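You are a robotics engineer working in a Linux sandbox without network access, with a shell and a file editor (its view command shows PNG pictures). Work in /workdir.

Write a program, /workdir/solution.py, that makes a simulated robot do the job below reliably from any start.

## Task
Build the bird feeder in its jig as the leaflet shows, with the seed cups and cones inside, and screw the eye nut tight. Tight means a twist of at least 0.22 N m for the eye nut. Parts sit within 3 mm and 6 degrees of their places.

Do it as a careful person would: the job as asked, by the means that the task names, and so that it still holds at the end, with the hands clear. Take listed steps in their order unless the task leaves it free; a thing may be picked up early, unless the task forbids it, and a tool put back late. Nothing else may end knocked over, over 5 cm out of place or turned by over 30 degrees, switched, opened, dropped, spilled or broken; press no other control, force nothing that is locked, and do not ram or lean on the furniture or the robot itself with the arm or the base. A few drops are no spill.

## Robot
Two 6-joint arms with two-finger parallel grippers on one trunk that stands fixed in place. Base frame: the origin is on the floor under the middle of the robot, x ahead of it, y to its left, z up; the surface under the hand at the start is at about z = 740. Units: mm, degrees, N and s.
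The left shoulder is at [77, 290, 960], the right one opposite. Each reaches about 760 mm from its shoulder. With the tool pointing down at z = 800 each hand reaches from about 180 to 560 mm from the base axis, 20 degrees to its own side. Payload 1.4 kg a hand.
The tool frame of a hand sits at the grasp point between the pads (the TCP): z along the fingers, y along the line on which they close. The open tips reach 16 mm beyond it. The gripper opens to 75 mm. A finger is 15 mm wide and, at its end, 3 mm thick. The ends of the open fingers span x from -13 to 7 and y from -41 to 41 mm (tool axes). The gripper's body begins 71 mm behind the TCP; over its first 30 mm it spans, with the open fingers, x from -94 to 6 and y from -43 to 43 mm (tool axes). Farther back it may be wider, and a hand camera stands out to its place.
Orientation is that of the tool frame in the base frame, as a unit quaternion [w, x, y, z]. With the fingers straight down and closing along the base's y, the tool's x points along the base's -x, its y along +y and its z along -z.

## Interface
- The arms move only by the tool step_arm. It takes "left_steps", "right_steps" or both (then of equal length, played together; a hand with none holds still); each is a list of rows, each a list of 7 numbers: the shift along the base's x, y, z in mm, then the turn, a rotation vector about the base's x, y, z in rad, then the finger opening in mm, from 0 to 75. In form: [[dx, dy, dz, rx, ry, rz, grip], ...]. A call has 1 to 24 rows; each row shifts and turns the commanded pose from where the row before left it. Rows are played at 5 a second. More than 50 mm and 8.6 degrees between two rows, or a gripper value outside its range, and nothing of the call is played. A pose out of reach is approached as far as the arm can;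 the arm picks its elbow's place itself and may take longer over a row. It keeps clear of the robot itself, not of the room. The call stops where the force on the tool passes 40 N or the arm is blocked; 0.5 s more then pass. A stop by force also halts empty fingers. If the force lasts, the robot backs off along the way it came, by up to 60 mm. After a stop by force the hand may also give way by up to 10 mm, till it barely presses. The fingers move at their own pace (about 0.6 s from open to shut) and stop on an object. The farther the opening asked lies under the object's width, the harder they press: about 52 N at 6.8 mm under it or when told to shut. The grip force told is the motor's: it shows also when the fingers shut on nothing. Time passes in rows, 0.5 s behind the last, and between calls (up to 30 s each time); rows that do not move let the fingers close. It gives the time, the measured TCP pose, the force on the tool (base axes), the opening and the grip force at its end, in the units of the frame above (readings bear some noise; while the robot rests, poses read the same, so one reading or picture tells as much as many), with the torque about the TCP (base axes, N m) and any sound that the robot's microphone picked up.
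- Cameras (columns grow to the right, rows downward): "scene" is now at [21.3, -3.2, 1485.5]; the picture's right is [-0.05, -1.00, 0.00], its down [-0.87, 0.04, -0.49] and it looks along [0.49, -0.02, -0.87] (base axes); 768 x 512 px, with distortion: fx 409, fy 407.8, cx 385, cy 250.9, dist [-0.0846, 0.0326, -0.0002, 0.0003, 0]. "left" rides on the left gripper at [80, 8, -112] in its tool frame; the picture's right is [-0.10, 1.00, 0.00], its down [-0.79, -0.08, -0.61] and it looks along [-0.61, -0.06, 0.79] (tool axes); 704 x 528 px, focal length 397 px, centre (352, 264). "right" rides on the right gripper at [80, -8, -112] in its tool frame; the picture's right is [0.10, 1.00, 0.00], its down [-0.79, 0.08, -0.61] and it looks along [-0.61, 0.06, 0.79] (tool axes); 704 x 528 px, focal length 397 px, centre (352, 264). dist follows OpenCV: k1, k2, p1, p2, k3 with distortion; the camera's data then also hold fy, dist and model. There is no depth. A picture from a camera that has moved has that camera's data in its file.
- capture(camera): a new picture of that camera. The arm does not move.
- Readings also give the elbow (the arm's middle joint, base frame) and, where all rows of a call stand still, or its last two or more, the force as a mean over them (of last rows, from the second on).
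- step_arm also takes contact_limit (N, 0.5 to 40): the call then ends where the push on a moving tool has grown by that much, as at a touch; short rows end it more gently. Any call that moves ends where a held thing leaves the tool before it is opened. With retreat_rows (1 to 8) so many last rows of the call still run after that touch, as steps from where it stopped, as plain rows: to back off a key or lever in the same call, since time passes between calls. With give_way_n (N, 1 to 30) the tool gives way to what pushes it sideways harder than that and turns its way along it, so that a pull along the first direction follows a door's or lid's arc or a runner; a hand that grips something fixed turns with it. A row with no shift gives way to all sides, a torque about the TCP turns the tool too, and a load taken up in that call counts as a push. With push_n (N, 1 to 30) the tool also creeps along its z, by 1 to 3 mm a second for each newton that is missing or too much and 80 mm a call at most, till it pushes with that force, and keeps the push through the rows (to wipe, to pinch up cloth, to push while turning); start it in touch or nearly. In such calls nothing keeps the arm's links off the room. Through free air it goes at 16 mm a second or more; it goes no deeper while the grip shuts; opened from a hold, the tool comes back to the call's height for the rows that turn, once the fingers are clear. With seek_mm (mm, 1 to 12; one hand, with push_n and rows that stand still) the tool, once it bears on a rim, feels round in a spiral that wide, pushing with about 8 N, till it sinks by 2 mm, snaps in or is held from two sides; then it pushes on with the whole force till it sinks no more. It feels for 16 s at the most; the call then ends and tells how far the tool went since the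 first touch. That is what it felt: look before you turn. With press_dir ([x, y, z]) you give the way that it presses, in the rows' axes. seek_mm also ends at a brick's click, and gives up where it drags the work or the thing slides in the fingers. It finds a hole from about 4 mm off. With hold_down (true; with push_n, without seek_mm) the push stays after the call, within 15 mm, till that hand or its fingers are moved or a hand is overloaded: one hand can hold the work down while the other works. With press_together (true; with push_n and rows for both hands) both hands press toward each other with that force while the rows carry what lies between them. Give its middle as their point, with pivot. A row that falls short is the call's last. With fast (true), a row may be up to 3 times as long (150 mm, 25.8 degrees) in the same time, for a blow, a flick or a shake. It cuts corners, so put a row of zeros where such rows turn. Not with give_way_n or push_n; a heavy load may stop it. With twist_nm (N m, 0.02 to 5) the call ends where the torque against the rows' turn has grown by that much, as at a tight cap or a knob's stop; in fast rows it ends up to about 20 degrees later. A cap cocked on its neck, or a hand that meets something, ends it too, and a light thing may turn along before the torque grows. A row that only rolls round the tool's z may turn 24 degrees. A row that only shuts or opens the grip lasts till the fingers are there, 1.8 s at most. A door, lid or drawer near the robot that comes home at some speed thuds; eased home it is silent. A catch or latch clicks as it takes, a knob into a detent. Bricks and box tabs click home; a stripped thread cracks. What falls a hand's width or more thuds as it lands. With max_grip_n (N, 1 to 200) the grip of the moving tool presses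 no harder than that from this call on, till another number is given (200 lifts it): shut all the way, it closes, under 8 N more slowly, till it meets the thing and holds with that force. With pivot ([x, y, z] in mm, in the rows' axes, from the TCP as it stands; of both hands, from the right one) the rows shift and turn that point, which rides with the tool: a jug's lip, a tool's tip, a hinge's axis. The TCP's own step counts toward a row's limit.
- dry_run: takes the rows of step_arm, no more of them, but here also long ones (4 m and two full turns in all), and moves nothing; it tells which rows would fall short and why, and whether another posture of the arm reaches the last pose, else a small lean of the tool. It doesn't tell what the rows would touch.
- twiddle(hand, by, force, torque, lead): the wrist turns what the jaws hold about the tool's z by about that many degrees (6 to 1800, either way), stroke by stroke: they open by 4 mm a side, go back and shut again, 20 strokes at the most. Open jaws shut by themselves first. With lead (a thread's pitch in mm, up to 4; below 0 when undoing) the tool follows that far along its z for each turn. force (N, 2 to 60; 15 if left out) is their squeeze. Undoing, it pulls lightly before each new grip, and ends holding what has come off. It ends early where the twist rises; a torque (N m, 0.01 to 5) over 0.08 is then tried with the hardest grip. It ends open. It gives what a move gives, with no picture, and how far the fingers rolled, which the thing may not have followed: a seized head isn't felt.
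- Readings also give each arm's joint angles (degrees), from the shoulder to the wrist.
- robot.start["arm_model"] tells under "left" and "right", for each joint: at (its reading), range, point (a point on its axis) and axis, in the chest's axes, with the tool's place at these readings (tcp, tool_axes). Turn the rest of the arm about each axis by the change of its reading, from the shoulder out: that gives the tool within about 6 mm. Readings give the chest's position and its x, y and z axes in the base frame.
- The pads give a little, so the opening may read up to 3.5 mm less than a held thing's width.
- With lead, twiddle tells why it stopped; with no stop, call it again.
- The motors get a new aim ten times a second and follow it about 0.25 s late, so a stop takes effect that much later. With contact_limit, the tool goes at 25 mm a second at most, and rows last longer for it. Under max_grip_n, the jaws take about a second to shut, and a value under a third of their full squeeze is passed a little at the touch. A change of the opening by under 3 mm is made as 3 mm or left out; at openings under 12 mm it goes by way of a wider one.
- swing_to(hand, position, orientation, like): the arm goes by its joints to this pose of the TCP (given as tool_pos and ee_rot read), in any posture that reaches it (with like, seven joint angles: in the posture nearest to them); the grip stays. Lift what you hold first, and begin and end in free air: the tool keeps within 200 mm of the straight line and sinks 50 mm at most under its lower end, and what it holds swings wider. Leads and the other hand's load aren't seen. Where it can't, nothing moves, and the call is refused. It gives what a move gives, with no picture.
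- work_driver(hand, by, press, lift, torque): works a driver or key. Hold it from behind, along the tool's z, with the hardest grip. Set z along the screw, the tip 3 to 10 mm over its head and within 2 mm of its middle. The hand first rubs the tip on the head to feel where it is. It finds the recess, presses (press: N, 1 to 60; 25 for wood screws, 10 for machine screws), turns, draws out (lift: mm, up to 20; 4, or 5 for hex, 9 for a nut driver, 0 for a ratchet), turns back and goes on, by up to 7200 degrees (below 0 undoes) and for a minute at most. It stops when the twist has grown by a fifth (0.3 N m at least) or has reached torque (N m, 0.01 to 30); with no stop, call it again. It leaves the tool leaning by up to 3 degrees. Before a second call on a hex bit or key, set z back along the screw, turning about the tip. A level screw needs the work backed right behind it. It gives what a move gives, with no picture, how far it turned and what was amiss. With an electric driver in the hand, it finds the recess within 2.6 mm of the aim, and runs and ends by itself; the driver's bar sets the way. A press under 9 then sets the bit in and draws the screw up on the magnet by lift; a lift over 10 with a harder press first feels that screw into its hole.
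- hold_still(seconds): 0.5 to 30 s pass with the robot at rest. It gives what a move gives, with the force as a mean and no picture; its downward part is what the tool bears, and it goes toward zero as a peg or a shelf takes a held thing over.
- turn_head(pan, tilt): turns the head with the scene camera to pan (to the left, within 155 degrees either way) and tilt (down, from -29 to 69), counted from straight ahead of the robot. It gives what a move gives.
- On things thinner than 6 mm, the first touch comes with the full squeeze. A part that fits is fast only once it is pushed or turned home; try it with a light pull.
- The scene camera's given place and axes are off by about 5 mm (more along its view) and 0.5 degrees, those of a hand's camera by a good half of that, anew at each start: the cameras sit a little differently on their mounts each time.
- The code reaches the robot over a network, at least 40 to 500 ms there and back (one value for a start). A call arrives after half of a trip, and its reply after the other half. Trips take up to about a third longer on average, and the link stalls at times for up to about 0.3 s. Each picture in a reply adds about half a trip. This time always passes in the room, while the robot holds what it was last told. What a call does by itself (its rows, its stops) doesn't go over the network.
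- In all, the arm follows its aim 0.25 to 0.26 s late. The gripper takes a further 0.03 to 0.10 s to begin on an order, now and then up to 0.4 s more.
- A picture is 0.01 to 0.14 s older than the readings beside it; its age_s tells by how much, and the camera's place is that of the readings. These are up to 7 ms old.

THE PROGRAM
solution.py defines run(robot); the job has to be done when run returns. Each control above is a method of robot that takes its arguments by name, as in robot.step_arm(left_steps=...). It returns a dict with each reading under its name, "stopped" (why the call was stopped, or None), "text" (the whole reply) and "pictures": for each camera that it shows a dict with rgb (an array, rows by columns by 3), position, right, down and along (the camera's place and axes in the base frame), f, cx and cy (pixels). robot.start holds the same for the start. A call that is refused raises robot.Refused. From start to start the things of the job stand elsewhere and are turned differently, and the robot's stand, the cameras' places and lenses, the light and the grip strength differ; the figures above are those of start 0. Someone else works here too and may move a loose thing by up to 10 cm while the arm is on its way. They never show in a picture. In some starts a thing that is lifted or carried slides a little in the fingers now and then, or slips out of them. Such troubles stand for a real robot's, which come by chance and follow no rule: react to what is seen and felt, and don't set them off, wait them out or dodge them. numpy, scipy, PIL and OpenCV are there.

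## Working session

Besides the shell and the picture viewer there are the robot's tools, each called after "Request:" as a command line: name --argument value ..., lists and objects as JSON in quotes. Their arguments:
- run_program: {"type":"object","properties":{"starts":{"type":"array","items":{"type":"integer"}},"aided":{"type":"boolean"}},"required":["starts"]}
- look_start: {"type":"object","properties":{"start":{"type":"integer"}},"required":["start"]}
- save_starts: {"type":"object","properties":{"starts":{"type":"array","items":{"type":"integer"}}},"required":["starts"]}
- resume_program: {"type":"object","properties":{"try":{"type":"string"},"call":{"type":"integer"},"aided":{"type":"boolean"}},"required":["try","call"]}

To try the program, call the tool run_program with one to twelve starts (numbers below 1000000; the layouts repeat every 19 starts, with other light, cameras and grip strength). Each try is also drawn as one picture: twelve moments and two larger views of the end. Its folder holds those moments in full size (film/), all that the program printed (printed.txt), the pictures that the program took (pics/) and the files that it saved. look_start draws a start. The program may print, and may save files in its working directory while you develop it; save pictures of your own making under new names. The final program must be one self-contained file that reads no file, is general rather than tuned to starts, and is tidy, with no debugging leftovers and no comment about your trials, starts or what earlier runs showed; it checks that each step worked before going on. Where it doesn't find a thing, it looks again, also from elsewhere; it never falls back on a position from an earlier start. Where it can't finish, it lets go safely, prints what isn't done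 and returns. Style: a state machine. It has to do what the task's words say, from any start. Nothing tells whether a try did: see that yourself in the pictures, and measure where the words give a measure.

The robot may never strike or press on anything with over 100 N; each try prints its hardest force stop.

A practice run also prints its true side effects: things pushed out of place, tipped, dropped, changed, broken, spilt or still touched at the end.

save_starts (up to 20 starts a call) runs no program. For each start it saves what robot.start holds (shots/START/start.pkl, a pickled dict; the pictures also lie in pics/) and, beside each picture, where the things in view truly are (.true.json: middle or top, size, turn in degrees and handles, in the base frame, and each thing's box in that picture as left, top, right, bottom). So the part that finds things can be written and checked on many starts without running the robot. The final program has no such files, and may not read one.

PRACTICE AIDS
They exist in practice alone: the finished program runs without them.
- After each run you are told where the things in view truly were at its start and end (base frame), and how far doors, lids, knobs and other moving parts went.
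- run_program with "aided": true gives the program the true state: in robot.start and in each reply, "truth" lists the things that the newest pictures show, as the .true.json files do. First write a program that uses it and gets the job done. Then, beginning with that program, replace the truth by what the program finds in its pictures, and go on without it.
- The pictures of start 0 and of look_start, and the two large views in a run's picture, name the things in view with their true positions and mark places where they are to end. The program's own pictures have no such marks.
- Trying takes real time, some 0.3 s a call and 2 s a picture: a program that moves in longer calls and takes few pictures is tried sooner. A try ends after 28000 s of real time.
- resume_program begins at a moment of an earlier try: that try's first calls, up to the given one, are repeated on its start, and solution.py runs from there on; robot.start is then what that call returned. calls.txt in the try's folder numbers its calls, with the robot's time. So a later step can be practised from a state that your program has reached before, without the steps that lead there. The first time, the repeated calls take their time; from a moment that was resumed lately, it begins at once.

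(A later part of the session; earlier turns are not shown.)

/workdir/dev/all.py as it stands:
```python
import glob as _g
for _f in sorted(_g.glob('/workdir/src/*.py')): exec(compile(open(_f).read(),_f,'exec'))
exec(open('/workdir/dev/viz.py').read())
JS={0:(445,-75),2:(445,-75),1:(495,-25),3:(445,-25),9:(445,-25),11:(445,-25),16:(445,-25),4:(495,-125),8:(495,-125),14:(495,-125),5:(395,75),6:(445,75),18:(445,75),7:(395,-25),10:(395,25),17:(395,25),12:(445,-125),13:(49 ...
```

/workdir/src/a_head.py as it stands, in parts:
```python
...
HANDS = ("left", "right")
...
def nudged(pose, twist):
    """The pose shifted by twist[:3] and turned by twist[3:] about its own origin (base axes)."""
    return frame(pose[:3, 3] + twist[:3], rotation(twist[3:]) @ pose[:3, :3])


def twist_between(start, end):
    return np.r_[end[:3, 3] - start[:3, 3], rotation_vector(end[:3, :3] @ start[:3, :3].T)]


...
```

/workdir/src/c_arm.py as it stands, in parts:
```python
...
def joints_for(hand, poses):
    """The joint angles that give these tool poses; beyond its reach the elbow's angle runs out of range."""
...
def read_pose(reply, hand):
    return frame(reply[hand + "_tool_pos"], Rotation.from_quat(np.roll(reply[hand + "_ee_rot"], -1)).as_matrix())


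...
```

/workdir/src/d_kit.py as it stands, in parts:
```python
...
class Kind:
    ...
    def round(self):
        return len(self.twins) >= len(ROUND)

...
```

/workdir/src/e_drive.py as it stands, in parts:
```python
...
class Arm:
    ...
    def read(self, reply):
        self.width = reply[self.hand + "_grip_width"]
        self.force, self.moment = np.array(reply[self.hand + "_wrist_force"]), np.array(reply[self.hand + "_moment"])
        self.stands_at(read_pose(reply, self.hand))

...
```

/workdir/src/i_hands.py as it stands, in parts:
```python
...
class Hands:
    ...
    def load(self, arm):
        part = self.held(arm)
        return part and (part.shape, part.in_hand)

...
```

```bash
cd /workdir; ls runs/022_start79
```

```text
calls.txt
film
film.png
log.pkl
pics
printed.txt
solution.py
```

```bash
cd /workdir; grep -v "look" runs/022_start79/printed.txt | grep -nE "==|--|Trouble|END|shut|survey|stopped|heard" | cut -c1-230 | tail -90
```

```text
89:   END   [-1.  -0.4  0.7] tilt [ 0.1 -0.4 -0. ] F [0.3 0.1 0. ]
91:   == take cone [-161  377  -33] for 7 call 317 cost 1.7 left g [ 1.3  0.  26. ] z [-0.  0. -1.] [-0. -0. -1.] stop 0 sl 23  1s
92:   shut [ 0.8  0.5 -0.5  0.2 -0.  -0.1] 34.6 36 [-0.5  0.6 -0.4]
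93:   -- fit cone [-159  378   -4] for 7 call 328 cost 0.3 left g [-1.1  0.4 31. ] z [-0.   0.1 -1. ] [-0.  0. -1.] stop 0 sl 21  0s
94:   -- fit cone [-4 45 46] for 7 call 333 cost 0.5 left g [ 1.1 -0.7 24.6] z [-0.  0. -1.] [-0.  0. -1.] stop 0 sl 23  0s
101:   END   [ 0.1 -1.   0.2] tilt [ 1.3  0.9 -0. ] F [ 3.6 -1.7 -0.1]
103:   == take gable [  40 -150  -14] for 8 call 352 cost 1.0 right g [26.3  0.  79.1] z [ 0.3  0.  -0.9] [ 0.3  0.  -0.9] stop 0 sl 28  1s
104:   shut [ 0.1 -0.4  0.4  0.2 -0.2 -0.1] 11.2 12 [ 1.2 -0.2  1.2]
105:   -- fit gable [  38 -150   27] for 8 call 362 cost 0.3 right g [-25.7   0.1  78.5] z [ 0.3  0.  -0.9] [ 0.3  0.  -0.9] stop 0 sl 30  0s
112:   END   [ 0.4 -0.2 -0.7  0.4 -0.3 -0.7] tilt [0.  0.  0.1] F [-0.4 -1.  -1.3]
114:   == take gable [  40 -200  -14] for 9 call 383 cost 0.4 right g [ 2.5  0.  71.6] z [ 0.2  0.  -1. ] [ 0.2  0.  -1. ] stop 0 sl 34  0s
115:   shut [ 1.8  0.4  0.7 -0.1  0.3 -0.1] 11.6 12 [2.3 0.3 1.4]
116:   -- fit gable [  38 -200   26] for 9 call 393 cost 0.3 right g [-1.3 -0.1 73.2] z [ 0.2 -0.  -1. ] [ 0.2 -0.  -1. ] stop 0 sl 34  0s
121:   END   [ 0.8 -0.5 -0.8  0.8 -0.7 -0.7] tilt [0.1 0.2 0.3] F [2.3 2.  0. ]
123:   == take side rail [  40 -255   -7] for 10 call 411 cost 2.6 right g [18.3  0.   9.2] z [ 0.3  0.  -0.9] [-0.   0.3 -0.9] stop 0 sl 27  2s
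124:   shut [ 0.3  0.4 -0.1 -0.1  0.1 -0.2] 5.3 6 [ 0.9  1.3 -0.2]
125:   -- fit side rail [  34 -255   31] for 10 call 421 cost 3.0 right g [-12.5   0.5   2.7] z [ 0.3 -0.  -0.9] [ 0.   0.4 -0.9] stop 0 sl 34  0s
126:   -- fit side rail [ 65   6 129] for 10 call 425 cost 2.8 right g [-18.7  -0.2   5.9] z [ 0.   0.4 -0.9] [ 0.1  0.4 -0.9] stop 0 sl 38  0s
133:   END   [-0.6  0.4 -0.3 -0.3  0.4 -0.1] tilt [ 0.1 -1.3 -0.1] F [-0.2  0.4 -1.7]
135:   == take side rail [  40 -305   -7] for 11 call 444 cost 2.3 right g [17.3  0.   9.7] z [ 0.2  0.  -1. ] [-0.   0.2 -1. ] stop 0 sl 42  1s
136:   shut [-8.   0.9 -2.7  0.3 -0.8 -0.2] 5.3 6 [ 0.5  0.2 -0.1]
137:   -- fit side rail [  37 -306   31] for 11 call 454 cost 3.6 right g [-23.8   0.4  -0.5] z [ 0.2  0.  -1. ] [ 0.   0.1 -1. ] stop 4 sl 44  0s
138:   -- fit side rail [-64  -1 126] for 11 call 460 cost 1.2 right g [-25.    0.1   4.6] z [ 0.   0.1 -1. ] [ 0.   0.2 -1. ] stop 0 sl 43  0s
170:   END   [ 0.1 -0.6 -0.9  0.6 -0.6  0.5] tilt [ 0.5  0.8 -0.2] F [ 0.9  0.5 -0.5]
172:   == take ridge beam [  21 -402  -20] for 12 call 540 cost 5.0 right g [-3.9  0.  12.2] z [ 0.3 -0.2 -0.9] [-0.   0.3 -0.9] stop 0 sl 25  2s
173:   shut [ 0.6 -1.3 -0.7  0.2  0.2  0.3] 13.5 14 [2.6 0.8 2.7]
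174:   -- fit ridge beam [  19 -399   14] for 12 call 550 cost 1.8 right g [-3.8  0.1 11.5] z [ 0.3 -0.2 -0.9] [ 0.   0.3 -0.9] stop 0 sl 27  0s
189:   END   [-0.1 -0.6 -0.6  0.1 -0.6 -0.2] tilt [ 0.1  0.4 -0.1] F [3.3 1.6 0.9]
191:   == take roof slat [ 40 142 -18] for 13 call 583 cost 13.8 left g [31.3  0.   4.5] z [ 0.8  0.  -0.6] [-0.2 -0.8 -0.6] stop 0.0 sl 16  4s
192:Trouble: the roof slat is not seen where it should be.
193:   survey [('board', 5.4, 73, 453, -33, 3), ('pacer', 2.9, -145, -434, -32, 0), ('e nut', 2.3, -158, -390, -15, 104)] missing [] 0s
194:   == take roof slat [ 40 142 -18] for 13 call 599 cost 13.8 left g [31.3  0.  -4.5] z [ 0.8  0.  -0.6] [-0.2 -0.8 -0.6] stop 0.0 sl 16  3s
195:Trouble: the roof slat is not seen where it should be.
196:   survey [('board', 5.4, 73, 453, -33, 3), ('pacer', 2.9, -145, -434, -32, 0), ('e nut', 2.3, -158, -390, -15, 104)] missing [] 0s
197:   == take roof slat [ 40 142 -18] for 13 call 615 cost 15.1 left g [31.3  0.  -4.5] z [ 0.8  0.  -0.6] [-0.2 -0.8 -0.6] stop 0.0 sl 17  3s
198:Trouble: the roof slat is not seen where it should be.
199:   survey [('board', 5.4, 73, 453, -33, 3), ('pacer', 2.9, -145, -434, -32, 0), ('e nut', 2.3, -158, -390, -15, 104)] missing [] 0s
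200:   == take roof slat [ 40 202 -18] for 13 call 631 cost 7.2 left g [-10.7  -0.   -9.5] z [ 0.8  0.  -0.6] [-0.2 -0.8 -0.6] stop 0.0 sl 19  4s
201:   shut [-5.4  1.   1.2 -0.  -0.5 -0.2] 31.0 32 [0.  1.1 0.7]
202:   -- fit roof slat [ 42 201  12] for 13 call 641 cost 3.4 left g [-14.4  -0.    5.9] z [ 0.8  0.  -0.7] [-0.2 -0.8 -0.6] stop 0.0 sl 19  0s
211:   END   [-0.3  0.1 -2.  -0.5  0.1 -1.9] tilt [ 0.  -5.9  0.1] F [-3.   1.4 -0.7]
213:Trouble: no way was found to take a roof slat.
214:   survey [('board', 5.4, 73, 453, -33, 3), ('pacer', 2.9, -145, -434, -32, 0), ('e nut', 2.3, -158, -390, -15, 104)] missing [] 0s
215:Trouble: no way was found to take a roof slat.
216:   survey [('board', 5.4, 73, 453, -33, 3), ('pacer', 2.9, -145, -434, -32, 0), ('e nut', 2.3, -158, -390, -15, 104)] missing [] 0s
217:Trouble: no way was found to take a roof slat.
218:   survey [('board', 5.4, 73, 453, -33, 3), ('pacer', 2.9, -145, -434, -32, 0), ('e nut', 2.3, -158, -390, -15, 104)] missing [] 0s
219:   == take roof slat [ 40 262 -18] for 14 call 704 cost 13.5 left g [ 26.8   0.  -12.6] z [ 0.5  0.  -0.9] [-0.2 -0.5 -0.9] stop 6.2 sl 9  0s
220:   shut [-5.9 -2.1 -1.9  0.1 -0.7  0.1] 31.0 32 [-1.5 -0.4 -0.5]
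221:   -- hand_over roof slat [ 42 263  11] for 14 call 714 cost 16.5 left g [-31.7   0.1   8.1] z [ 0.5 -0.  -0.9] [ 0.7 -0.7 -0.2] stop 0.0 sl 14 HANDOVER 4s
222:   shut [-2.2 -2.4 -1.3  0.2 -0.2  0.1] 30.7 32 [-0.6 -0.5 -0.3]
223:   -- fit roof slat [-49  65 253] for 14 call 732 cost 14.3 right g [45.8  0.  -8.1] z [ 0.4  0.9 -0.1] [-0.1  0.6 -0.8] stop 6.2 sl 18  0s
265:Trouble: the roof slat did not go in.
266:   -- hand_over roof slat [ 31 -21 164] for 14 call 822 cost 15.1 right g [46.7 -0.  -8.1] z [-0.1  0.6 -0.8] [ 0.2  0.7 -0.6] stop 0.0 sl 31 HANDOVER 4s
267:   shut [-2.6  3.2  0.3 -0.1 -0.4  0.3] 31.0 32 [0.5 0.5 0.4]
268:   -- fit roof slat [-108 -139  192] for 14 call 841 cost 11.8 left g [-56.1   0.1  14.6] z [ 0.4 -0.9 -0.2] [-0.3 -0.4 -0.9] stop 6.2 sl 2  0s
278:   END   [-0.  -0.6 -0.8 -0.  -0.6 -0.6] tilt [ 0.1 -1.3 -0. ] F [-3.1  0.3 -0.9]
280:Trouble: no way was found to take a roof slat.
281:   survey [('board', 5.4, 73, 453, -33, 3), ('pacer', 2.9, -145, -434, -32, 0), ('e nut', 2.3, -158, -390, -15, 104)] missing [] 0s
282:Trouble: no way was found to take a roof slat.
283:   survey [('board', 5.4, 73, 453, -33, 3), ('pacer', 2.9, -145, -434, -32, 0), ('e nut', 2.3, -158, -390, -15, 104)] missing [] 0s
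284:Trouble: no way was found to take a roof slat.
285:   survey [('board', 5.4, 73, 453, -33, 3), ('pacer', 2.9, -145, -434, -32, 0), ('e nut', 2.3, -158, -390, -15, 104)] missing [] 0s
286:   == take roof slat [ 40 322 -18] for 15 call 908 cost 6.5 left g [ 37.9   0.  -13. ] z [-0.  0. -1.] [ 0.4  0.  -0.9] stop 0.0 sl 37  10s
287:   shut [-0.9  0.2 -1.   0.  -0.3 -0.2] 31.0 32 [-0.3 -0.2 -0.2]
288:   -- fit roof slat [ 41 322  11] for 15 call 918 cost 3.8 left g [-38.8   0.1  11.4] z [ 0.  0. -1.] [ 0.4  0.  -0.9] stop 6.2 sl 36  0s
293:   END   [-0.3  0.3 -2.6 -0.1  0.3 -2.7] tilt [-0.1 -8.1 -0.1] F [ 1.6 -2.9 -0.6]
294:Trouble: the roof slat is not quite in its seat.
295:   survey [(' slat', 0.0, -22, 0, 105, 30), ('board', 5.4, 73, 453, -33, 3), ('pacer', 2.9, -145, -434, -32, 0), ('e nut', 2.3, -158, -390, -15, 104)] missing [] 0s
296:   == take roof slat [-22   0 105] for 15 call 950 cost 5.5 right g [20.4  0.  14.3] z [ 0.5  0.  -0.9] [ 0.4  0.  -0.9] stop 0.0 sl 33  2s
297:   shut [-2.8 -1.8 -2.   0.  -0.3 -0.2] 31.0 32 [0.2 1.9 3. ]
298:   -- fit roof slat [-35  -2 150] for 15 call 960 cost 3.2 right g [-16.   -0.   11.3] z [ 0.4 -0.  -0.9] [ 0.4 -0.  -0.9] stop 6.2 sl 33  0s
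305:   END   [ 0.6 -0.6 -0.6  0.7 -0.6 -0.2] tilt [ 0.1  0.5 -0.1] F [ 0.8  2.6 -1. ]
307:Trouble: no way was found to take a roof slat.
308:   survey [('board', 5.4, 73, 453, -33, 3), ('pacer', 2.9, -145, -434, -32, 0), ('e nut', 2.3, -158, -390, -15, 104)] missing [] 0s
309:Trouble: no way was found to take a roof slat.
310:   survey [('board', 5.4, 73, 453, -33, 3), ('pacer', 2.9, -145, -434, -32, 0), ('e nut', 2.3, -158, -390, -15, 104)] missing [] 0s
311:Trouble: no way was found to take a roof slat.
312:   survey [('board', 5.4, 73, 453, -33, 3), ('pacer', 2.9, -145, -434, -32, 0), ('e nut', 2.3, -158, -390, -15, 104)] missing [] 0s
313:Trouble: no way was found to take a roof slat.
314:   survey [('board', 5.4, 73, 453, -33, 3), ('pacer', 2.9, -145, -434, -32, 0), ('e nut', 2.3, -158, -390, -15, 104)] missing [] 0s
315:Trouble: no way was found to take a roof slat.
316:   survey [('board', 5.4, 73, 453, -33, 3), ('pacer', 2.9, -145, -434, -32, 0), ('e nut', 2.3, -158, -390, -15, 104)] missing [] 0s
317:Trouble: no way was found to take a roof slat.
318:   survey [('board', 5.4, 73, 453, -33, 3), ('pacer', 2.9, -145, -434, -32, 0), ('e nut', 2.3, -158, -390, -15, 104)] missing [] 0s
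319:Trouble: no way was found to take a roof slat.
320:   survey [('board', 5.4, 73, 453, -33, 3), ('pacer', 2.9, -145, -434, -32, 0), ('e nut', 2.3, -158, -390, -15, 104)] missing [] 0s
321:Trouble: no way was found to take a roof slat.
322:   survey [('board', 5.4, 73, 453, -33, 3), ('pacer', 2.9, -145, -434, -32, 0), ('e nut', 2.3, -158, -390, -15, 104)] missing [] 0s
323:Trouble: no way was found to take a roof slat.
```

```bash
cd /workdir; grep -n "for 13 call 583" -A12 runs/022_start79/printed.txt | cut -c1-200; cat dev/t27.py; cat dev/t26.py
```

```text
328:   == take roof slat [ 40 142 -18] for 13 call 583 cost 13.8 left g [31.3  0.   4.5] z [ 0.8  0.  -0.6] [-0.2 -0.8 -0.6] stop 0.0 sl 16  4s
329-      look l#586 d1.8/1.2 | [0. 0. 0. 0. 0. 0.] s0.00
330-Trouble: the roof slat is not seen where it should be.
331-      look l#593 d1.4/0.4
332-      look l#595 d1.8/0.5
333-      look r#597 d1.8/0.7
334-      look r#599 d1.4/0.4
335-   survey [('board', 5.4, 73, 453, -33, 3), ('pacer', 2.9, -145, -434, -32, 0), ('e nut', 2.3, -158, -390, -15, 104)] missing [] 0s
336-   == take roof slat [ 40 142 -18] for 13 call 599 cost 13.8 left g [31.3  0.  -4.5] z [ 0.8  0.  -0.6] [-0.2 -0.8 -0.6] stop 0.0 sl 16  3s
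337-      look l#602 d1.4/1.0 | [0. 0. 0. 0. 0. 0.] s0.00
338-Trouble: the roof slat is not seen where it should be.
339-      look l#609 d1.1/0.4
340-      look l#611 d1.7/0.5
# zoom on the focus part in the looks between two calls: dir a b [half] [scale] [cols]
exec(open('/workdir/dev/all.py').read())
KINDS = {k.name: k for k in (PERCH, CUP, CONE, GABLE, RAIL, BEAM, SLAT, BOARD, BEAD, NUT)}
L=run_log(sys.argv[1]); a,b=int(sys.argv[2]),int(sys.argv[3]); half=int(sys.argv[4]) if len(sys.argv)>4 else 55; s=int(sys.argv[5]) if len(sys.argv)>5 else 3; cols=int(sys.argv[6]) if len(sys.argv)>6 else 4
ims=[]
for k in L['looks']:
    for n,cam,pose in k['views']:
        if a<=n<=b:
            v=View(load(L['pic'][n])); v.pose=pose
            parts=[(Body(KINDS[name].shape,p),f) for name,p,f in k['parts']]
            bodies=[Body(BASE,k['kit']),Body(JIG_AND_RACKS,k['kit'])]+[p for p,_ in parts]+[Body(gripper(round(x[2]),False),x[1],traced=False) for x in k['arms'].values()]
            f=[p for p,f in parts if f]
            if half and f:
                c=v.project(apply(f[0].pose,f[0].shape.centre)).astype(int).clip(half,v.size-half); crop=(c[0]-half,c[1]-half,c[0]+half,c[1]+half)
            else: crop=None
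            ims.append(overlay(v,bodies,s if crop else 1,crop,pitch=float(os.environ.get('PITCH',3)),label='%d %s'%(n,cam)))
stack(ims,n=cols)
exec(open('/workdir/dev/all.py').read())
L=run_log(sys.argv[1]); hand=sys.argv[2]; a,b=int(sys.argv[3]),int(sys.argv[4])
for n,name,k,r in L['calls']:
    if a<=n<=b and name=='step_arm' and hand+'_steps' in k:
        rows=np.array(k[hand+'_steps']); T=read_pose(r,hand)
        print(n,len(rows),'sum',rows[:,:3].sum(0),np.degrees(rows[:,3:6].sum(0)),'pos',T[:3,3],'q',joints_for(hand,T).round(1),'F',np.array(r[hand+'_wrist_force']),'M',np.array(r[hand+'_moment']),'w',r[hand+'_grip_width'],{x:y for x,y in k.items() if 'steps' not in x})
        if len(sys.argv)>5: print(r['text'][:int(sys.argv[5])])
```

```bash
cd /workdir; export OMP_NUM_THREADS=1; cat dev/all.py; python3 dev/t27.py runs/022_start79 586 586 0
```

```text
import glob as _g
for _f in sorted(_g.glob('/workdir/src/*.py')): exec(compile(open(_f).read(),_f,'exec'))
exec(open('/workdir/dev/viz.py').read())
JS={0:(445,-75),2:(445,-75),1:(495,-25),3:(445,-25),9:(445,-25),11:(445,-25),16:(445,-25),4:(495,-125),8:(495,-125),14:(495,-125),5:(395,75),6:(445,75),18:(445,75),7:(395,-25),10:(395,25),17:(395,25),12:(445,-125),13:(495,25),15:(495,-75)}
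```

View /workdir/pics/z.png

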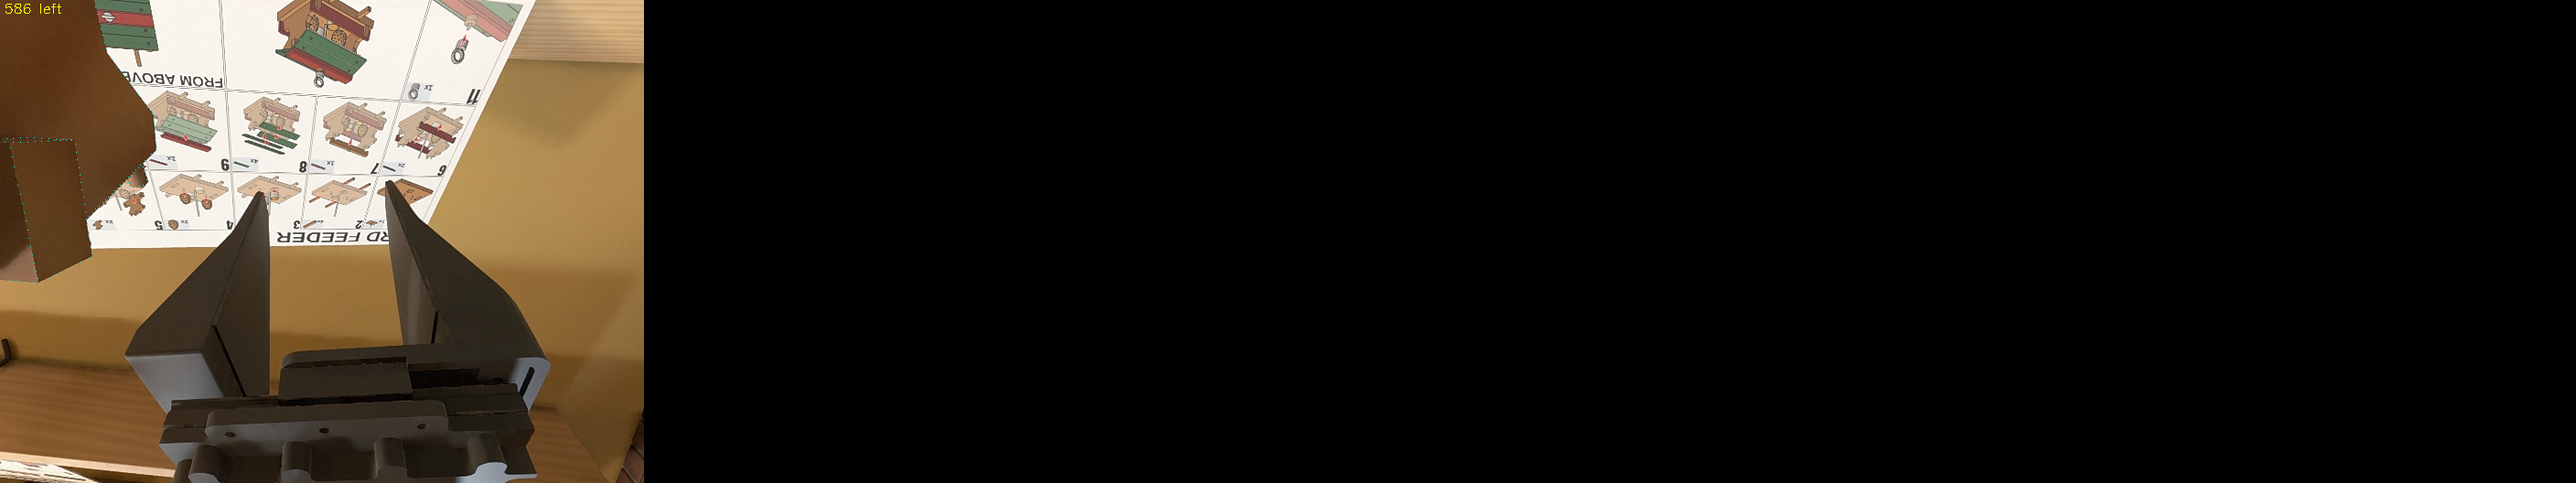

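```bash
cd /workdir; export OMP_NUM_THREADS=1; cat > dev/t28.py <<'EOF'
# commanded pose (integral of rows) against the readings after glides
exec(open('/workdir/dev/all.py').read())
import pickle
np.set_printoptions(precision=2,suppress=True,linewidth=200)
def series(d):
    L=pickle.load(open(d+'/log.pkl','rb')); out=[]
    cmd={}
    for n,name,k,r in L['calls']:
        if 'left_tool_pos' not in r: continue
        for h in HANDS:
            if name=='step_arm' and h+'_steps' in k:
                rows=np.array(k[h+'_steps'])[:,:6]
                if h not in cmd or r['stopped']:
                    cmd[h]=read_pose(r,h); out.append((n,h,'reset',None,None,None,None)); continue
                for t in rows: cmd[h]=nudged(cmd[h],t)
                q=joints_for(h,read_pose(r,h)); c=joints_for(h,cmd[h])
                glide=len(rows)>=12 and abs(rows[-1]).max()<1e-9 and abs(rows[-2]).max()>1e-6 and np.sign(rows[-2,:])@np.sign(rows[-3,:])<6 and np.linalg.norm(rows[-4,3:])>0.005
                out.append((n,h,'glide' if glide else 'move',q,q-c,np.array(r[h+'_wrist_force']),twist_between(cmd[h],read_pose(r,h))*[1,1,1,57,57,57]))
    return out
if __name__=='__main__':
    for n,h,kind,q,e,F,t in series(sys.argv[1]):
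        if h==sys.argv[2] and int(sys.argv[3])<=n<=int(sys.argv[4]): print(n,kind,*([] if q is None else [q.round(0),e,t.round(1),F]))
EOF
python3 dev/t28.py runs/022_start79 right 340 560 | cut -c1-190
```

```text
353 move [18. 21. 95. 45. 94. 20.] [-0.07 -0.29  0.39  0.41 -0.01 -0.15] [-3.2 -1.6 -0.4 -0.2  0.5  0.1] [-1.4 -0.6 -0.5]
354 move [18. 21. 96. 44. 93. 20.] [-0.21 -0.29  0.56 -0.08 -0.29 -0.14] [-2.  -1.4 -0.8  0.2  0.3  0. ] [-2.5 -1.  -1. ]
356 move [17. 29. 99. 33. 94. 18.] [ 0.13 -0.55  0.68  0.11 -0.16  0.04] [-3.8  0.3  0.5  0.1  0.3  0.1] [-1.7 -0.2  1.2]
358 glide [17. 29. 99. 32. 94. 18.] [-0.05 -0.21  0.63 -0.3  -0.45 -0.45] [-2.3 -0.1 -1.3  0.2  0.2  0.5] [-1.8  0.   0.2]
359 move [17. 29. 99. 32. 94. 18.] [ 0.06 -0.24  0.75 -0.55 -0.25 -0.63] [-2.   0.1 -1.5  0.   0.   0.7] [-0.2 -0.4 -0.6]
360 move [17. 29. 99. 32. 94. 18.] [ 0.09 -0.24  0.77 -0.58 -0.24 -0.6 ] [-2.1  0.3 -1.6  0.   0.   0.7] [ 1.2 -0.2  1.2]
361 move [17. 26. 94. 41. 94. 18.] [ 0.19 -0.03  0.93 -0.82 -0.28 -0.72] [-2.1  1.1 -3.8 -0.   0.1  1. ] [ 0.  -0.4 -2.2]
364 glide [ 45.  53.  34.  78. 102.  45.] [-0.07 -0.38  0.28 -0.41 -0.91 -0.94] [-0.8  1.5  2.   0.7  0.2  1. ] [-2.9 -1.8 -1.5]
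368 move [ 45.  50.  55.  60. 102.  46.] [ 0.18 -0.05  0.81 -0.04 -0.34 -0.98] [-4.2 -1.1 -3.6 -0.6  0.7  1.2] [3.2 2.7 0. ]
371 glide [ 45.  49.  56.  59. 101.  45.] [ 0.08 -0.23  0.56 -0.63 -0.4  -0.41] [-1.   1.4 -0.5  0.3  0.   0.6] [ 0.  -1.3 -1.3]
372 glide [ 45.  49.  57.  59. 101.  45.] [ 0.09 -0.31  1.15 -0.45 -0.5  -0.48] [-3.6 -0.7 -2.9 -0.1  0.6  0.7] [ 1.6  3.1 -0.6]
373 glide [ 45.  49.  56.  59. 101.  45.] [ 0.06 -0.17  0.23 -0.44 -0.52 -0.52] [-0.7  1.8  0.5  0.4  0.1  0.7] [-3.4 -3.2 -1.1]
374 glide [ 45.  49.  60.  56. 101.  45.] [ 0.12 -0.67  1.96 -1.65 -0.67 -0.55] [-2.8  1.1 -3.2  0.5  0.2  0.8] [3.1 3.2 0.6]
377 glide [ 45.  49.  61.  55. 102.  45.] [ 0.15 -0.55  0.72 -0.46 -0.44 -0.5 ] [-2.3  1.1  1.3  0.3  0.1  0.7] [-3.7 -2.7 -1.2]
378 move [ 45.  49.  61.  55. 101.  45.] [ 0.03 -0.32  0.74 -0.49 -0.55 -0.53] [-1.9  0.3 -0.8  0.3  0.3  0.7] [-0.3  0.2  2. ]
379 move [ 45.  49.  62.  54. 102.  45.] [ 0.14 -0.35  1.28 -0.58 -0.45 -0.5 ] [-3.9 -0.7 -3.1 -0.1  0.5  0.7] [ 2.2  3.5 -0.4]
380 move [ 47.  44.  55.  66. 102.  47.] [ 0.07  0.37 -0.15 -0.12 -0.78 -1.14] [-1.5  1.7 -2.3  0.1  0.6  1.3] [2.1 2.1 0.4]
383 move [ 47.  44.  56.  66. 102.  47.] [ 0.17  0.17  0.2  -0.16 -0.51 -1.06] [-2.3  1.  -2.3 -0.2  0.5  1.3] [-0.4 -1.  -1.3]
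384 move [ 9. 33. 75. 62. 90. 11.] [ 0.06 -0.27  0.39  0.28 -0.02  0.01] [-2.8  0.1  0.1 -0.   0.4  0.1] [0.1 0.8 0.1]
385 move [ 9. 33. 75. 61. 90. 11.] [ 0.03 -0.28  0.71 -0.03 -0.03 -0.03] [-2.9 -0.2 -1.2 -0.   0.4  0.1] [2.3 0.2 0.4]
387 move [ 9. 40. 81. 48. 90. 10.] [ 0.08 -0.33  0.1   0.29 -0.86 -0.01] [-1.6  2.9  2.   0.8  0.2  0.2] [0.2 0.8 1.4]
389 glide [ 9. 41. 82. 47. 90. 10.] [ 0.   -0.14  0.34 -0.17 -0.32 -0.48] [-1.1  0.4 -0.4  0.2  0.1  0.5] [ 0.1 -0.5  0. ]
390 move [ 9. 41. 82. 47. 90. 10.] [-0.01 -0.14  0.2  -0.16 -0.56 -0.54] [-0.4  1.1  0.2  0.5 -0.   0.6] [-1.5  0.3  0.3]
391 move [ 9. 41. 82. 47. 90. 10.] [ 0.   -0.23  0.35 -0.22 -0.56 -0.53] [-0.8  1.1  0.2  0.5 -0.   0.6] [2.3 0.3 1.4]
392 move [ 9. 38. 76. 56. 90. 10.] [ 0.06  0.04  0.67 -0.45 -0.58 -0.59] [-1.9  1.4 -3.2  0.4  0.3  0.7] [ 0.6 -1.1 -1.8]
394 move [26. 37. 64. 69. 94. 27.] [ 0.09  0.04  0.83 -0.92 -0.86 -0.96] [-1.   2.4 -3.8  0.6  0.3  1.2] [ 0.8  0.  -1.3]
398 move [26. 38. 78. 55. 93. 27.] [ 0.1  -0.74  1.12 -0.32  0.15  0.12] [-3.1 -1.   0.5 -0.1 -0.  -0. ] [-1.8  0.5 -0.1]
401 glide [26. 38. 77. 55. 93. 27.] [ 0.08 -0.42  0.66 -0.51 -0.3  -0.58] [-1.2  0.7  0.2  0.3 -0.1  0.7] [-0.7  0.4 -1.4]
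402 glide [26. 39. 78. 53. 93. 27.] [ 0.07 -0.27  0.61 -0.51 -0.45 -0.51] [-1.4  1.  -0.6  0.4  0.   0.6] [-3.1 -1.4 -0.9]
405 glide [26. 39. 80. 51. 93. 27.] [ 0.17 -0.77  0.89 -0.37 -0.48 -0.51] [-2.9  1.2  1.9  0.4 -0.   0.7] [3.3 1.1 6.5]
406 move [26. 39. 80. 51. 93. 27.] [ 0.08 -0.4   0.69 -0.52 -0.34 -0.53] [-1.4  0.7  0.   0.3 -0.1  0.7] [-1.7 -1.4 -0.8]
407 move [26. 39. 80. 51. 93. 27.] [ 0.06 -0.42  0.73 -0.56 -0.35 -0.55] [-1.4  0.5 -0.1  0.3 -0.1  0.7] [1.2 0.7 0.2]
408 move [27. 33. 72. 66. 93. 29.] [ 0.16 -0.07  0.89 -0.83 -0.5  -0.81] [-1.5  1.6 -3.3  0.3  0.2  1. ] [-0.6 -0.7 -2.1]
411 move [27. 33. 72. 66. 93. 29.] [ 0.17 -0.27  0.89 -0.78 -0.53 -0.69] [-1.7  1.8 -1.9  0.4  0.1  0.9] [2.3 2.  0. ]
412 move [  3.  25. 109.  26.  89.   4.] [ 0.29 -0.65  0.54  0.53  0.17  0.32] [-4.3  1.5  1.4 -0.1  0.4 -0.1] [ 1.1 -0.2  1.4]
413 move [  3.  25. 110.  25.  89.   4.] [ 0.38 -0.71  0.83 -0.05  0.18  0.18] [-3.6  2.   0.9 -0.1  0.1  0.1] [1.1 0.6 1.2]
415 move [  2.  33. 108.  18.  89.   3.] [ 0.1  -0.61  0.9  -0.02  0.01 -0.15] [-4.2  0.4  0.4 -0.1  0.3  0.2] [-2.3  1.1  0.5]
417 glide [  2.  35. 108.  17.  90.   4.] [-0.02 -0.2   0.37 -0.18 -0.39 -0.45] [-1.3  0.6 -0.1  0.2  0.   0.5] [0.2 0.7 1. ]
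418 move [  2.  35. 108.  17.  90.   4.] [ 0.01 -0.18  0.36 -0.15 -0.43 -0.59] [-1.4  0.8 -0.2  0.2  0.   0.7] [-0.6  0.2 -0.3]
419 move [  2.  35. 108.  17.  90.   4.] [ 0.01 -0.18  0.36 -0.15 -0.43 -0.59] [-1.4  0.8 -0.2  0.2  0.   0.7] [ 0.9  1.3 -0.2]
420 move [  2.  30. 106.  23.  90.   4.] [ 0.05  0.04  0.86 -0.85 -0.41 -0.54] [-2.2  1.1 -3.4  0.2  0.   0.7] [ 0.4  0.5 -2.2]
422 move [ 28.  56.  36.  74.  70. -58.] [ 0.04 -0.33  0.36 -0.33  0.47  0.11] [ 0.8 -0.6  1.1 -0.3 -0.4 -0.2] [-2.1 -1.3 -0.2]
426 move [ 29.  52.  44.  70.  72. -59.] [ 0.21  0.43 -1.05  1.41 -0.45 -0.03] [-3.8  1.7  0.7  0.   0.9  0.4] [-3.8 -3.3 -1.7]
429 move [ 29.  51.  67.  46.  73. -59.] [ 0.18 -0.26 -0.45  1.71 -0.63 -0.13] [-5.3  1.1  3.3  0.   1.1  0.5] [-0.4 -1.   0.3]
432 glide [ 28.  58.  54.  57.  70. -59.] [ 0.14 -0.11 -0.27  0.22 -0.06 -0.58] [ 0.3  1.6  2.2  0.1 -0.3  0.7] [ 1.5 -0.2  0.8]
433 glide [ 28.  58.  54.  57.  70. -59.] [ 0.08 -0.22 -0.09  0.34 -0.13 -0.53] [-0.6  0.7  2.2  0.1 -0.1  0.6] [-3.6 -1.5 -0.1]
434 glide [ 28.  58.  54.  57.  70. -59.] [ 0.04 -0.19 -0.04  0.35 -0.04 -0.72] [-0.4  0.   1.7 -0.  -0.1  0.7] [-3.6 -1.  -0.1]
435 glide [ 28.  59.  56.  55.  70. -59.] [ 0.17 -0.16  0.63 -0.43 -0.22 -0.59] [-1.4  1.4 -1.4  0.2 -0.1  0.8] [ 1.   0.3 -1.4]
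438 glide [ 28.  58.  57.  54.  70. -59.] [ 0.12 -1.13  1.65 -0.91 -0.24 -0.7 ] [-1.7  0.8  2.4  0.4 -0.5  0.8] [3.2 1.6 4.8]
439 move [ 28.  58.  57.  54.  70. -59.] [ 0.19  0.01 -0.45  0.58  0.08 -0.55] [-0.5  1.2  1.7 -0.1 -0.1  0.7] [-0.4  0.7  2.7]
440 move [ 28.  58.  57.  54.  70. -59.] [ 0.15 -0.1  -0.17  0.34 -0.06 -0.56] [-0.6  1.2  1.5  0.  -0.1  0.7] [0.6 0.4 1.4]
441 move [ 25.  49.  54.  68.  69. -63.] [ 0.08  0.25  0.26  0.11  0.23 -0.42] [-1.3 -0.7 -3.4 -0.5  0.3  0.4] [ 0.1 -0.2 -0.1]
444 move [ 25.  48.  54.  68.  69. -63.] [ 0.07  0.2   0.29  0.15  0.23 -0.52] [-1.4 -0.9 -3.2 -0.5  0.3  0.5] [-0.2  0.4 -1.7]
445 move [-5. 36. 94. 40. 87. -3.] [ 0.05 -0.5   1.05 -0.08 -0.87 -1.14] [-4.7  2.4 -0.7  0.7  0.4  1.3] [ 1.7 -0.7 -0.2]
446 move [-5. 36. 94. 40. 87. -3.] [ 0.11 -0.47  1.   -0.06 -0.74 -1.08] [-4.5  2.5 -0.7  0.6  0.4  1.3] [ 1.5  0.  -1. ]
448 move [-5. 41. 93. 37. 87. -4.] [ 0.02 -0.7   0.66  0.31 -0.67 -0.29] [-3.3  2.2  2.4  0.6  0.2  0.4] [-1.1 -0.8  0.9]
450 glide [-5. 42. 95. 34. 88. -3.] [-0.14 -0.58  0.87 -0.01 -0.43 -0.64] [-3.9  0.1  0.7  0.3  0.2  0.6] [ 2.1 -0.2 -0.7]
451 move [-5. 42. 95. 34. 88. -3.] [ 0.01 -0.28  0.72  0.01 -0.23 -0.67] [-3.9  0.6 -0.8  0.1  0.4  0.7] [ 2.   0.  -0.3]
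452 move [-5. 42. 95. 33. 88. -3.] [-0.12 -0.42  1.   -0.12 -0.35 -0.67] [-4.8  0.1 -0.9  0.3  0.4  0.6] [ 0.5  0.2 -0.1]
453 move [-5. 38. 94. 39. 88. -3.] [-0.02 -0.11  0.96 -0.75 -0.34 -0.63] [-2.5  0.6 -3.   0.2  0.1  0.7] [ 0.4  0.4 -2. ]
457 glide [ 40.  31.  79.  63.  83. -48.] [ 0.34 -0.71  0.35 -0.1   0.07  0.05] [-1.9  1.3  3.3  0.2 -0.4  0.3] [-1.2  0.4  1. ]
461 move [ 39.  32.  78.  65.  80. -49.] [ 0.29 -0.3   0.16  0.09  0.13  0.06] [-1.8  0.8  1.4 -0.1 -0.1  0.2] [-0.5 -0.8  0.2]
464 move [ 39.  38.  91.  45.  80. -50.] [ 0.13 -0.39  0.05  0.79 -0.09 -0.22] [-2.7 -0.8  2.5 -0.2  0.4  0.3] [0.3 1.  1.1]
467 glide [ 39.  38.  92.  44.  80. -49.] [ 0.14 -0.35  0.43  0.01 -0.22 -0.61] [-2.   0.2  0.6  0.1  0.1  0.8] [-1.1 -0.4  0. ]
468 glide [ 39.  38.  91.  44.  80. -49.] [ 0.21 -0.31  0.45  0.07 -0.27 -0.34] [-2.9  0.4  0.3  0.1  0.3  0.6] [ 2.5  1.2 -0.3]
469 glide [ 39.  38.  91.  45.  80. -49.] [ 0.12 -0.26  0.22  0.44 -0.22 -0.36] [-2.7 -0.4  0.9 -0.1  0.4  0.5] [1.5 0.7 0.6]
470 glide [ 39.  38.  92.  43.  80. -50.] [ 0.11 -0.66  0.62  0.14 -0.3  -0.59] [-2.7 -0.4  2.   0.2  0.1  0.7] [0.2 0.8 1.9]
475 glide [ 39.  38.  92.  44.  80. -49.] [ 0.03 -0.39  0.45  0.28 -0.36 -0.45] [-2.8 -0.9  0.8  0.1  0.4  0.5] [-0.2  0.   0.1]
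476 glide [ 39.  39.  92.  43.  80. -49.] [ 0.17 -0.85  0.04  1.17 -0.2  -0.29] [-3.2 -0.5  5.6 -0.1  0.3  0.5] [-0.8 -1.1  9.8]
477 glide [ 39.  38.  91.  44.  80. -49.] [ 0.17 -0.29  0.34  0.48 -0.34 -0.46] [-3.7 -0.4  0.6 -0.1  0.5  0.7] [1.9 0.9 0.6]
480 glide [ 39.  38.  92.  43.  80. -50.] [ 0.06 -0.06  0.05  0.65 -0.31 -0.41] [-2.8 -0.8  0.1 -0.2  0.6  0.5] [-1.9  0.   0.1]
481 glide [ 39.  38.  92.  42.  80. -50.] [ 0.14 -0.74  0.06  1.18 -0.21 -0.28] [-3.5 -0.9  4.8 -0.2  0.5  0.4] [-2.2 -1.   8.5]
482 glide [ 39.  38.  92.  43.  80. -50.] [ 0.08 -0.12 -0.07  0.76 -0.48 -0.41] [-2.9 -0.   1.   0.   0.7  0.5] [-2.9 -0.9 -0.5]
485 glide [ 39.  38.  92.  43.  80. -49.] [ 0.04 -0.1  -0.18  0.71 -0.46 -0.46] [-2.   0.3  1.3  0.1  0.5  0.6] [ 0.5  1.  -0.2]
486 glide [ 39.  38.  93.  42.  80. -49.] [ 0.13 -0.9   0.02  1.22 -0.04 -0.41] [-2.6 -1.   6.  -0.2  0.2  0.5] [-3.  -2.   8.4]
487 glide [ 39.  38.  92.  43.  80. -50.] [ 0.11 -0.16  0.1   0.48 -0.51 -0.46] [-2.8  0.4  0.6  0.1  0.5  0.6] [ 0.6 -0.6 -0.5]
490 glide [ 39.  38.  93.  42.  80. -49.] [ 0.16 -0.25  0.29  0.32 -0.27 -0.53] [-2.7 -0.1  0.5 -0.   0.3  0.7] [-1.8 -2.3 -0.6]
491 glide [ 39.  38.  93.  42.  80. -49.] [ 0.26 -0.94  0.28  0.85 -0.18 -0.51] [-3.3  0.1  5.2  0.   0.2  0.8] [2.  0.3 9.9]
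492 glide [ 39.  38.  93.  42.  80. -50.] [ 0.14 -0.14  0.19  0.17 -0.39 -0.34] [-2.3  0.7  0.1  0.2  0.3  0.5] [ 0.6 -0.5  0.4]
495 glide [ 39.  38.  93.  42.  79. -50.] [ 0.13 -0.31  0.66 -0.1  -0.39 -0.53] [-3.2 -0.1 -0.5  0.2  0.3  0.7] [-0.4  0.1 -0.5]
496 glide [ 39.  38.  93.  42.  80. -49.] [ 0.15 -0.76  0.17  0.86 -0.18 -0.27] [-2.9 -0.4  4.5 -0.   0.3  0.4] [-2.6 -1.4  7.1]
497 glide [ 39.  38.  92.  43.  80. -50.] [ 0.09 -0.12  0.13  0.42 -0.42 -0.4 ] [-2.6  0.1  0.3  0.1  0.5  0.5] [-2.1 -1.3 -0.6]
500 glide [ 39.  37.  93.  42.  79. -49.] [ 0.03 -0.27  0.36  0.05 -0.38 -0.56] [-1.8 -0.   0.4  0.2  0.2  0.6] [ 0.4 -0.5 -0.7]
501 glide [ 39.  37.  94.  41.  80. -49.] [ 0.03 -0.89  0.17  0.81 -0.13 -0.3 ] [-1.8 -0.9  5.3  0.   0.1  0.3] [ 1.7  0.9 11.1]
502 glide [ 38.  37.  93.  42.  79. -50.] [ 0.05 -0.23  0.29  0.18 -0.35 -0.38] [-2.1 -0.2  0.3  0.1  0.3  0.5] [-1.6 -0.3  0. ]
505 glide [ 39.  37.  93.  42.  79. -50.] [ 0.1  -0.18  0.27  0.17 -0.19 -0.57] [-1.9 -0.2  0.1 -0.   0.2  0.7] [-1.  -0.2 -1.1]
506 glide [ 39.  38.  94.  41.  79. -49.] [ 0.16 -0.79  0.15  0.93 -0.21 -0.45] [-2.9 -0.3  4.7 -0.   0.2  0.6] [-1.9 -0.8  6.5]
507 glide [ 38.  37.  93.  42.  79. -50.] [ 0.14 -0.25  0.3   0.24 -0.31 -0.4 ] [-2.6  0.1  0.5  0.1  0.3  0.6] [ 0.  -0.1 -0.7]
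510 glide [ 38.  37.  93.  42.  79. -50.] [ 0.04 -0.26  0.39  0.29 -0.25 -0.55] [-2.6 -1.1  0.2 -0.1  0.4  0.6] [-2.1 -0.3 -0.3]
511 glide [ 38.  38.  94.  41.  79. -50.] [ 0.04 -1.    0.65  0.54 -0.02 -0.22] [-2.9 -2.   4.2 -0.1  0.1  0.3] [-1.3 -0.4  8.9]
512 glide [ 38.  37.  93.  42.  79. -50.] [-0.08 -0.19  0.22  0.49 -0.39 -0.51] [-2.3 -1.4  0.4 -0.   0.5  0.5] [0.7 0.6 0.3]
515 glide [ 38.  37.  94.  41.  78. -50.] [ 0.09 -0.33  0.46  0.18 -0.32 -0.28] [-3.  -0.5  0.3  0.1  0.4  0.4] [-1.4  0.1 -0.6]
516 glide [ 38.  37.  94.  40.  78. -50.] [ 0.07 -0.86  0.29  0.86 -0.39 -0.25] [-3.3 -0.7  4.6  0.1  0.4  0.4] [-1.1  1.9 12.4]
517 glide [ 38.  37.  94.  41.  78. -50.] [-0.02 -0.31  0.72 -0.17 -0.45 -0.5 ] [-2.7 -0.9 -0.8  0.2  0.3  0.5] [0.2 0.2 0.5]
520 glide [ 38.  36.  95.  40.  78. -50.] [ 0.09 -0.38  0.58 -0.11 -0.16 -0.69] [-1.9 -0.5  0.2  0.1 -0.   0.8] [-1.4 -1.  -0.1]
521 glide [ 38.  37.  96.  39.  78. -50.] [ 0.12 -0.94  0.49  0.4  -0.07 -0.52] [-2.1 -0.6  4.3  0.1 -0.1  0.6] [-2.3 -0.5  5.7]
522 glide [ 38.  37.  94.  41.  78. -50.] [ 0.03 -0.28  0.24  0.37 -0.34 -0.37] [-2.3 -0.5  0.9  0.1  0.4  0.4] [-1.2  0.1  0.2]
525 glide [ 38.  36.  95.  40.  77. -51.] [ 0.13 -0.44  0.53  0.04 -0.24 -0.16] [-2.7 -0.1  0.9  0.1  0.2  0.3] [-0.1 -0.8 -0.2]
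526 glide [ 38.  36.  96.  39.  77. -51.] [ 0.03 -1.09  0.63  0.4  -0.05  0.05] [-2.5 -1.4  4.8  0.1  0.  -0. ] [ 0.1  1.5 12. ]
527 glide [ 38.  36.  95.  40.  77. -51.] [ 0.11 -0.4   0.68 -0.11 -0.35 -0.37] [-3.1 -0.2 -0.   0.2  0.3  0.5] [-2.4 -0.6  0.2]
530 glide [ 38.  36.  95.  40.  77. -51.] [ 0.03 -0.25  0.52  0.11 -0.37 -0.3 ] [-3.  -0.9 -0.4  0.1  0.4  0.4] [-1.6 -1.1 -0.3]
531 glide [ 38.  37.  96.  38.  77. -51.] [ 0.21 -0.46  0.85 -0.17 -0.34 -0.14] [-4.2 -0.1 -0.2  0.1  0.3  0.4] [ 0.7  0.3 -0.6]
534 glide [ 38.  37.  97.  37.  77. -51.] [ 0.11 -0.71  0.82 -0.09 -0.07 -0.27] [-2.7 -1.   1.6  0.  -0.   0.4] [1.2 1.4 6.4]
535 move [ 38.  37.  97.  37.  77. -51.] [ 0.1  -0.44  0.71 -0.13 -0.23 -0.28] [-2.9 -0.6  0.1  0.1  0.2  0.4] [1.1 1.9 5.1]
536 move [ 38.  37.  97.  37.  77. -51.] [ 0.07 -0.44  0.85 -0.02 -0.33 -0.33] [-4.  -1.4 -0.5  0.   0.4  0.4] [-0.6  0.   0.8]
537 move [ 36.  28.  91.  52.  77. -52.] [ 0.2   0.14  0.56 -0.33 -0.24  0.01] [-2.7  0.7 -3.4 -0.   0.4  0.2] [ 0.3 -1.  -1.1]
540 move [ 36.  28.  90.  52.  77. -52.] [ 0.14  0.1   0.5  -0.22 -0.25 -0.06] [-2.5  0.3 -2.9 -0.   0.4  0.2] [ 0.9  0.5 -0.5]
541 glide [-14.  31. 105.  23.  96.   3.] [-0.28 -1.1   1.05 -0.06 -0.99 -1.36] [-3.7  0.8  2.8  0.5 -0.1  1.3] [ 0.2 -0.4  1.4]
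542 move [-14.  31. 105.  23.  96.   3.] [-0.36 -1.    1.   -0.1  -1.   -1.33] [-3.6  0.2  2.4  0.5 -0.1  1.2] [-0.9  0.8  0.8]
544 move [-15.  37. 104.  19.  97.   2.] [-0.26 -1.02  1.34 -0.29 -0.26 -0.29] [-5.  -0.1  1.6  0.2  0.   0.1] [-0.9 -0.2  0.8]
546 glide [-15.  38. 104.  18.  96.   2.] [-0.27 -0.49  1.11 -0.77 -0.73 -0.83] [-2.9  0.2 -0.8  0.4 -0.2  0.7] [-1.2 -0.8  0.1]
547 move [-15.  38. 104.  18.  96.   2.] [-0.24 -0.5   0.82 -0.57 -0.54 -0.56] [-1.8 -0.2  0.3  0.3 -0.3  0.5] [ 0.6 -0.2 -0.1]
548 move [-15.  38. 104.  18.  96.   2.] [-0.23 -0.61  0.98 -0.7  -0.64 -0.43] [-1.8  0.3  0.5  0.4 -0.4  0.4] [2.6 0.8 2.7]
549 move [-15.  34. 102.  24.  96.   2.] [-0.32 -0.36  1.25 -0.91 -0.77 -0.49] [-3.4  0.4 -2.6  0.6 -0.1  0.4] [ 0.5 -0.6 -1.8]
551 glide [ 33.  43.  46.  78.  73. -54.] [ 0.08 -1.15  1.58  0.01 -0.72 -0.35] [-5.7 -0.5  1.8  0.3  0.6  0.6] [-3.7 -2.7 -1.9]
554 move [ 33.  41.  53.  74.  72. -54.] [ 0.1  -0.24  0.85  0.45  0.23 -0.  ] [-4.1 -2.6 -2.5 -0.8  0.8  0. ] [2.7 1.6 0.6]
557 glide [ 33.  41.  54.  73.  71. -54.] [-0.01 -0.48  0.86  0.01 -0.57 -0.48] [-3.1 -0.3 -0.2  0.3  0.4  0.6] [-2.3 -1.4 -0.7]
558 glide [ 33.  41.  56.  70.  72. -54.] [ 0.03 -0.35  1.02 -0.4  -0.52 -0.55] [-2.2  0.3 -1.8  0.3  0.3  0.6] [-1.6 -1.1 -1.1]
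```

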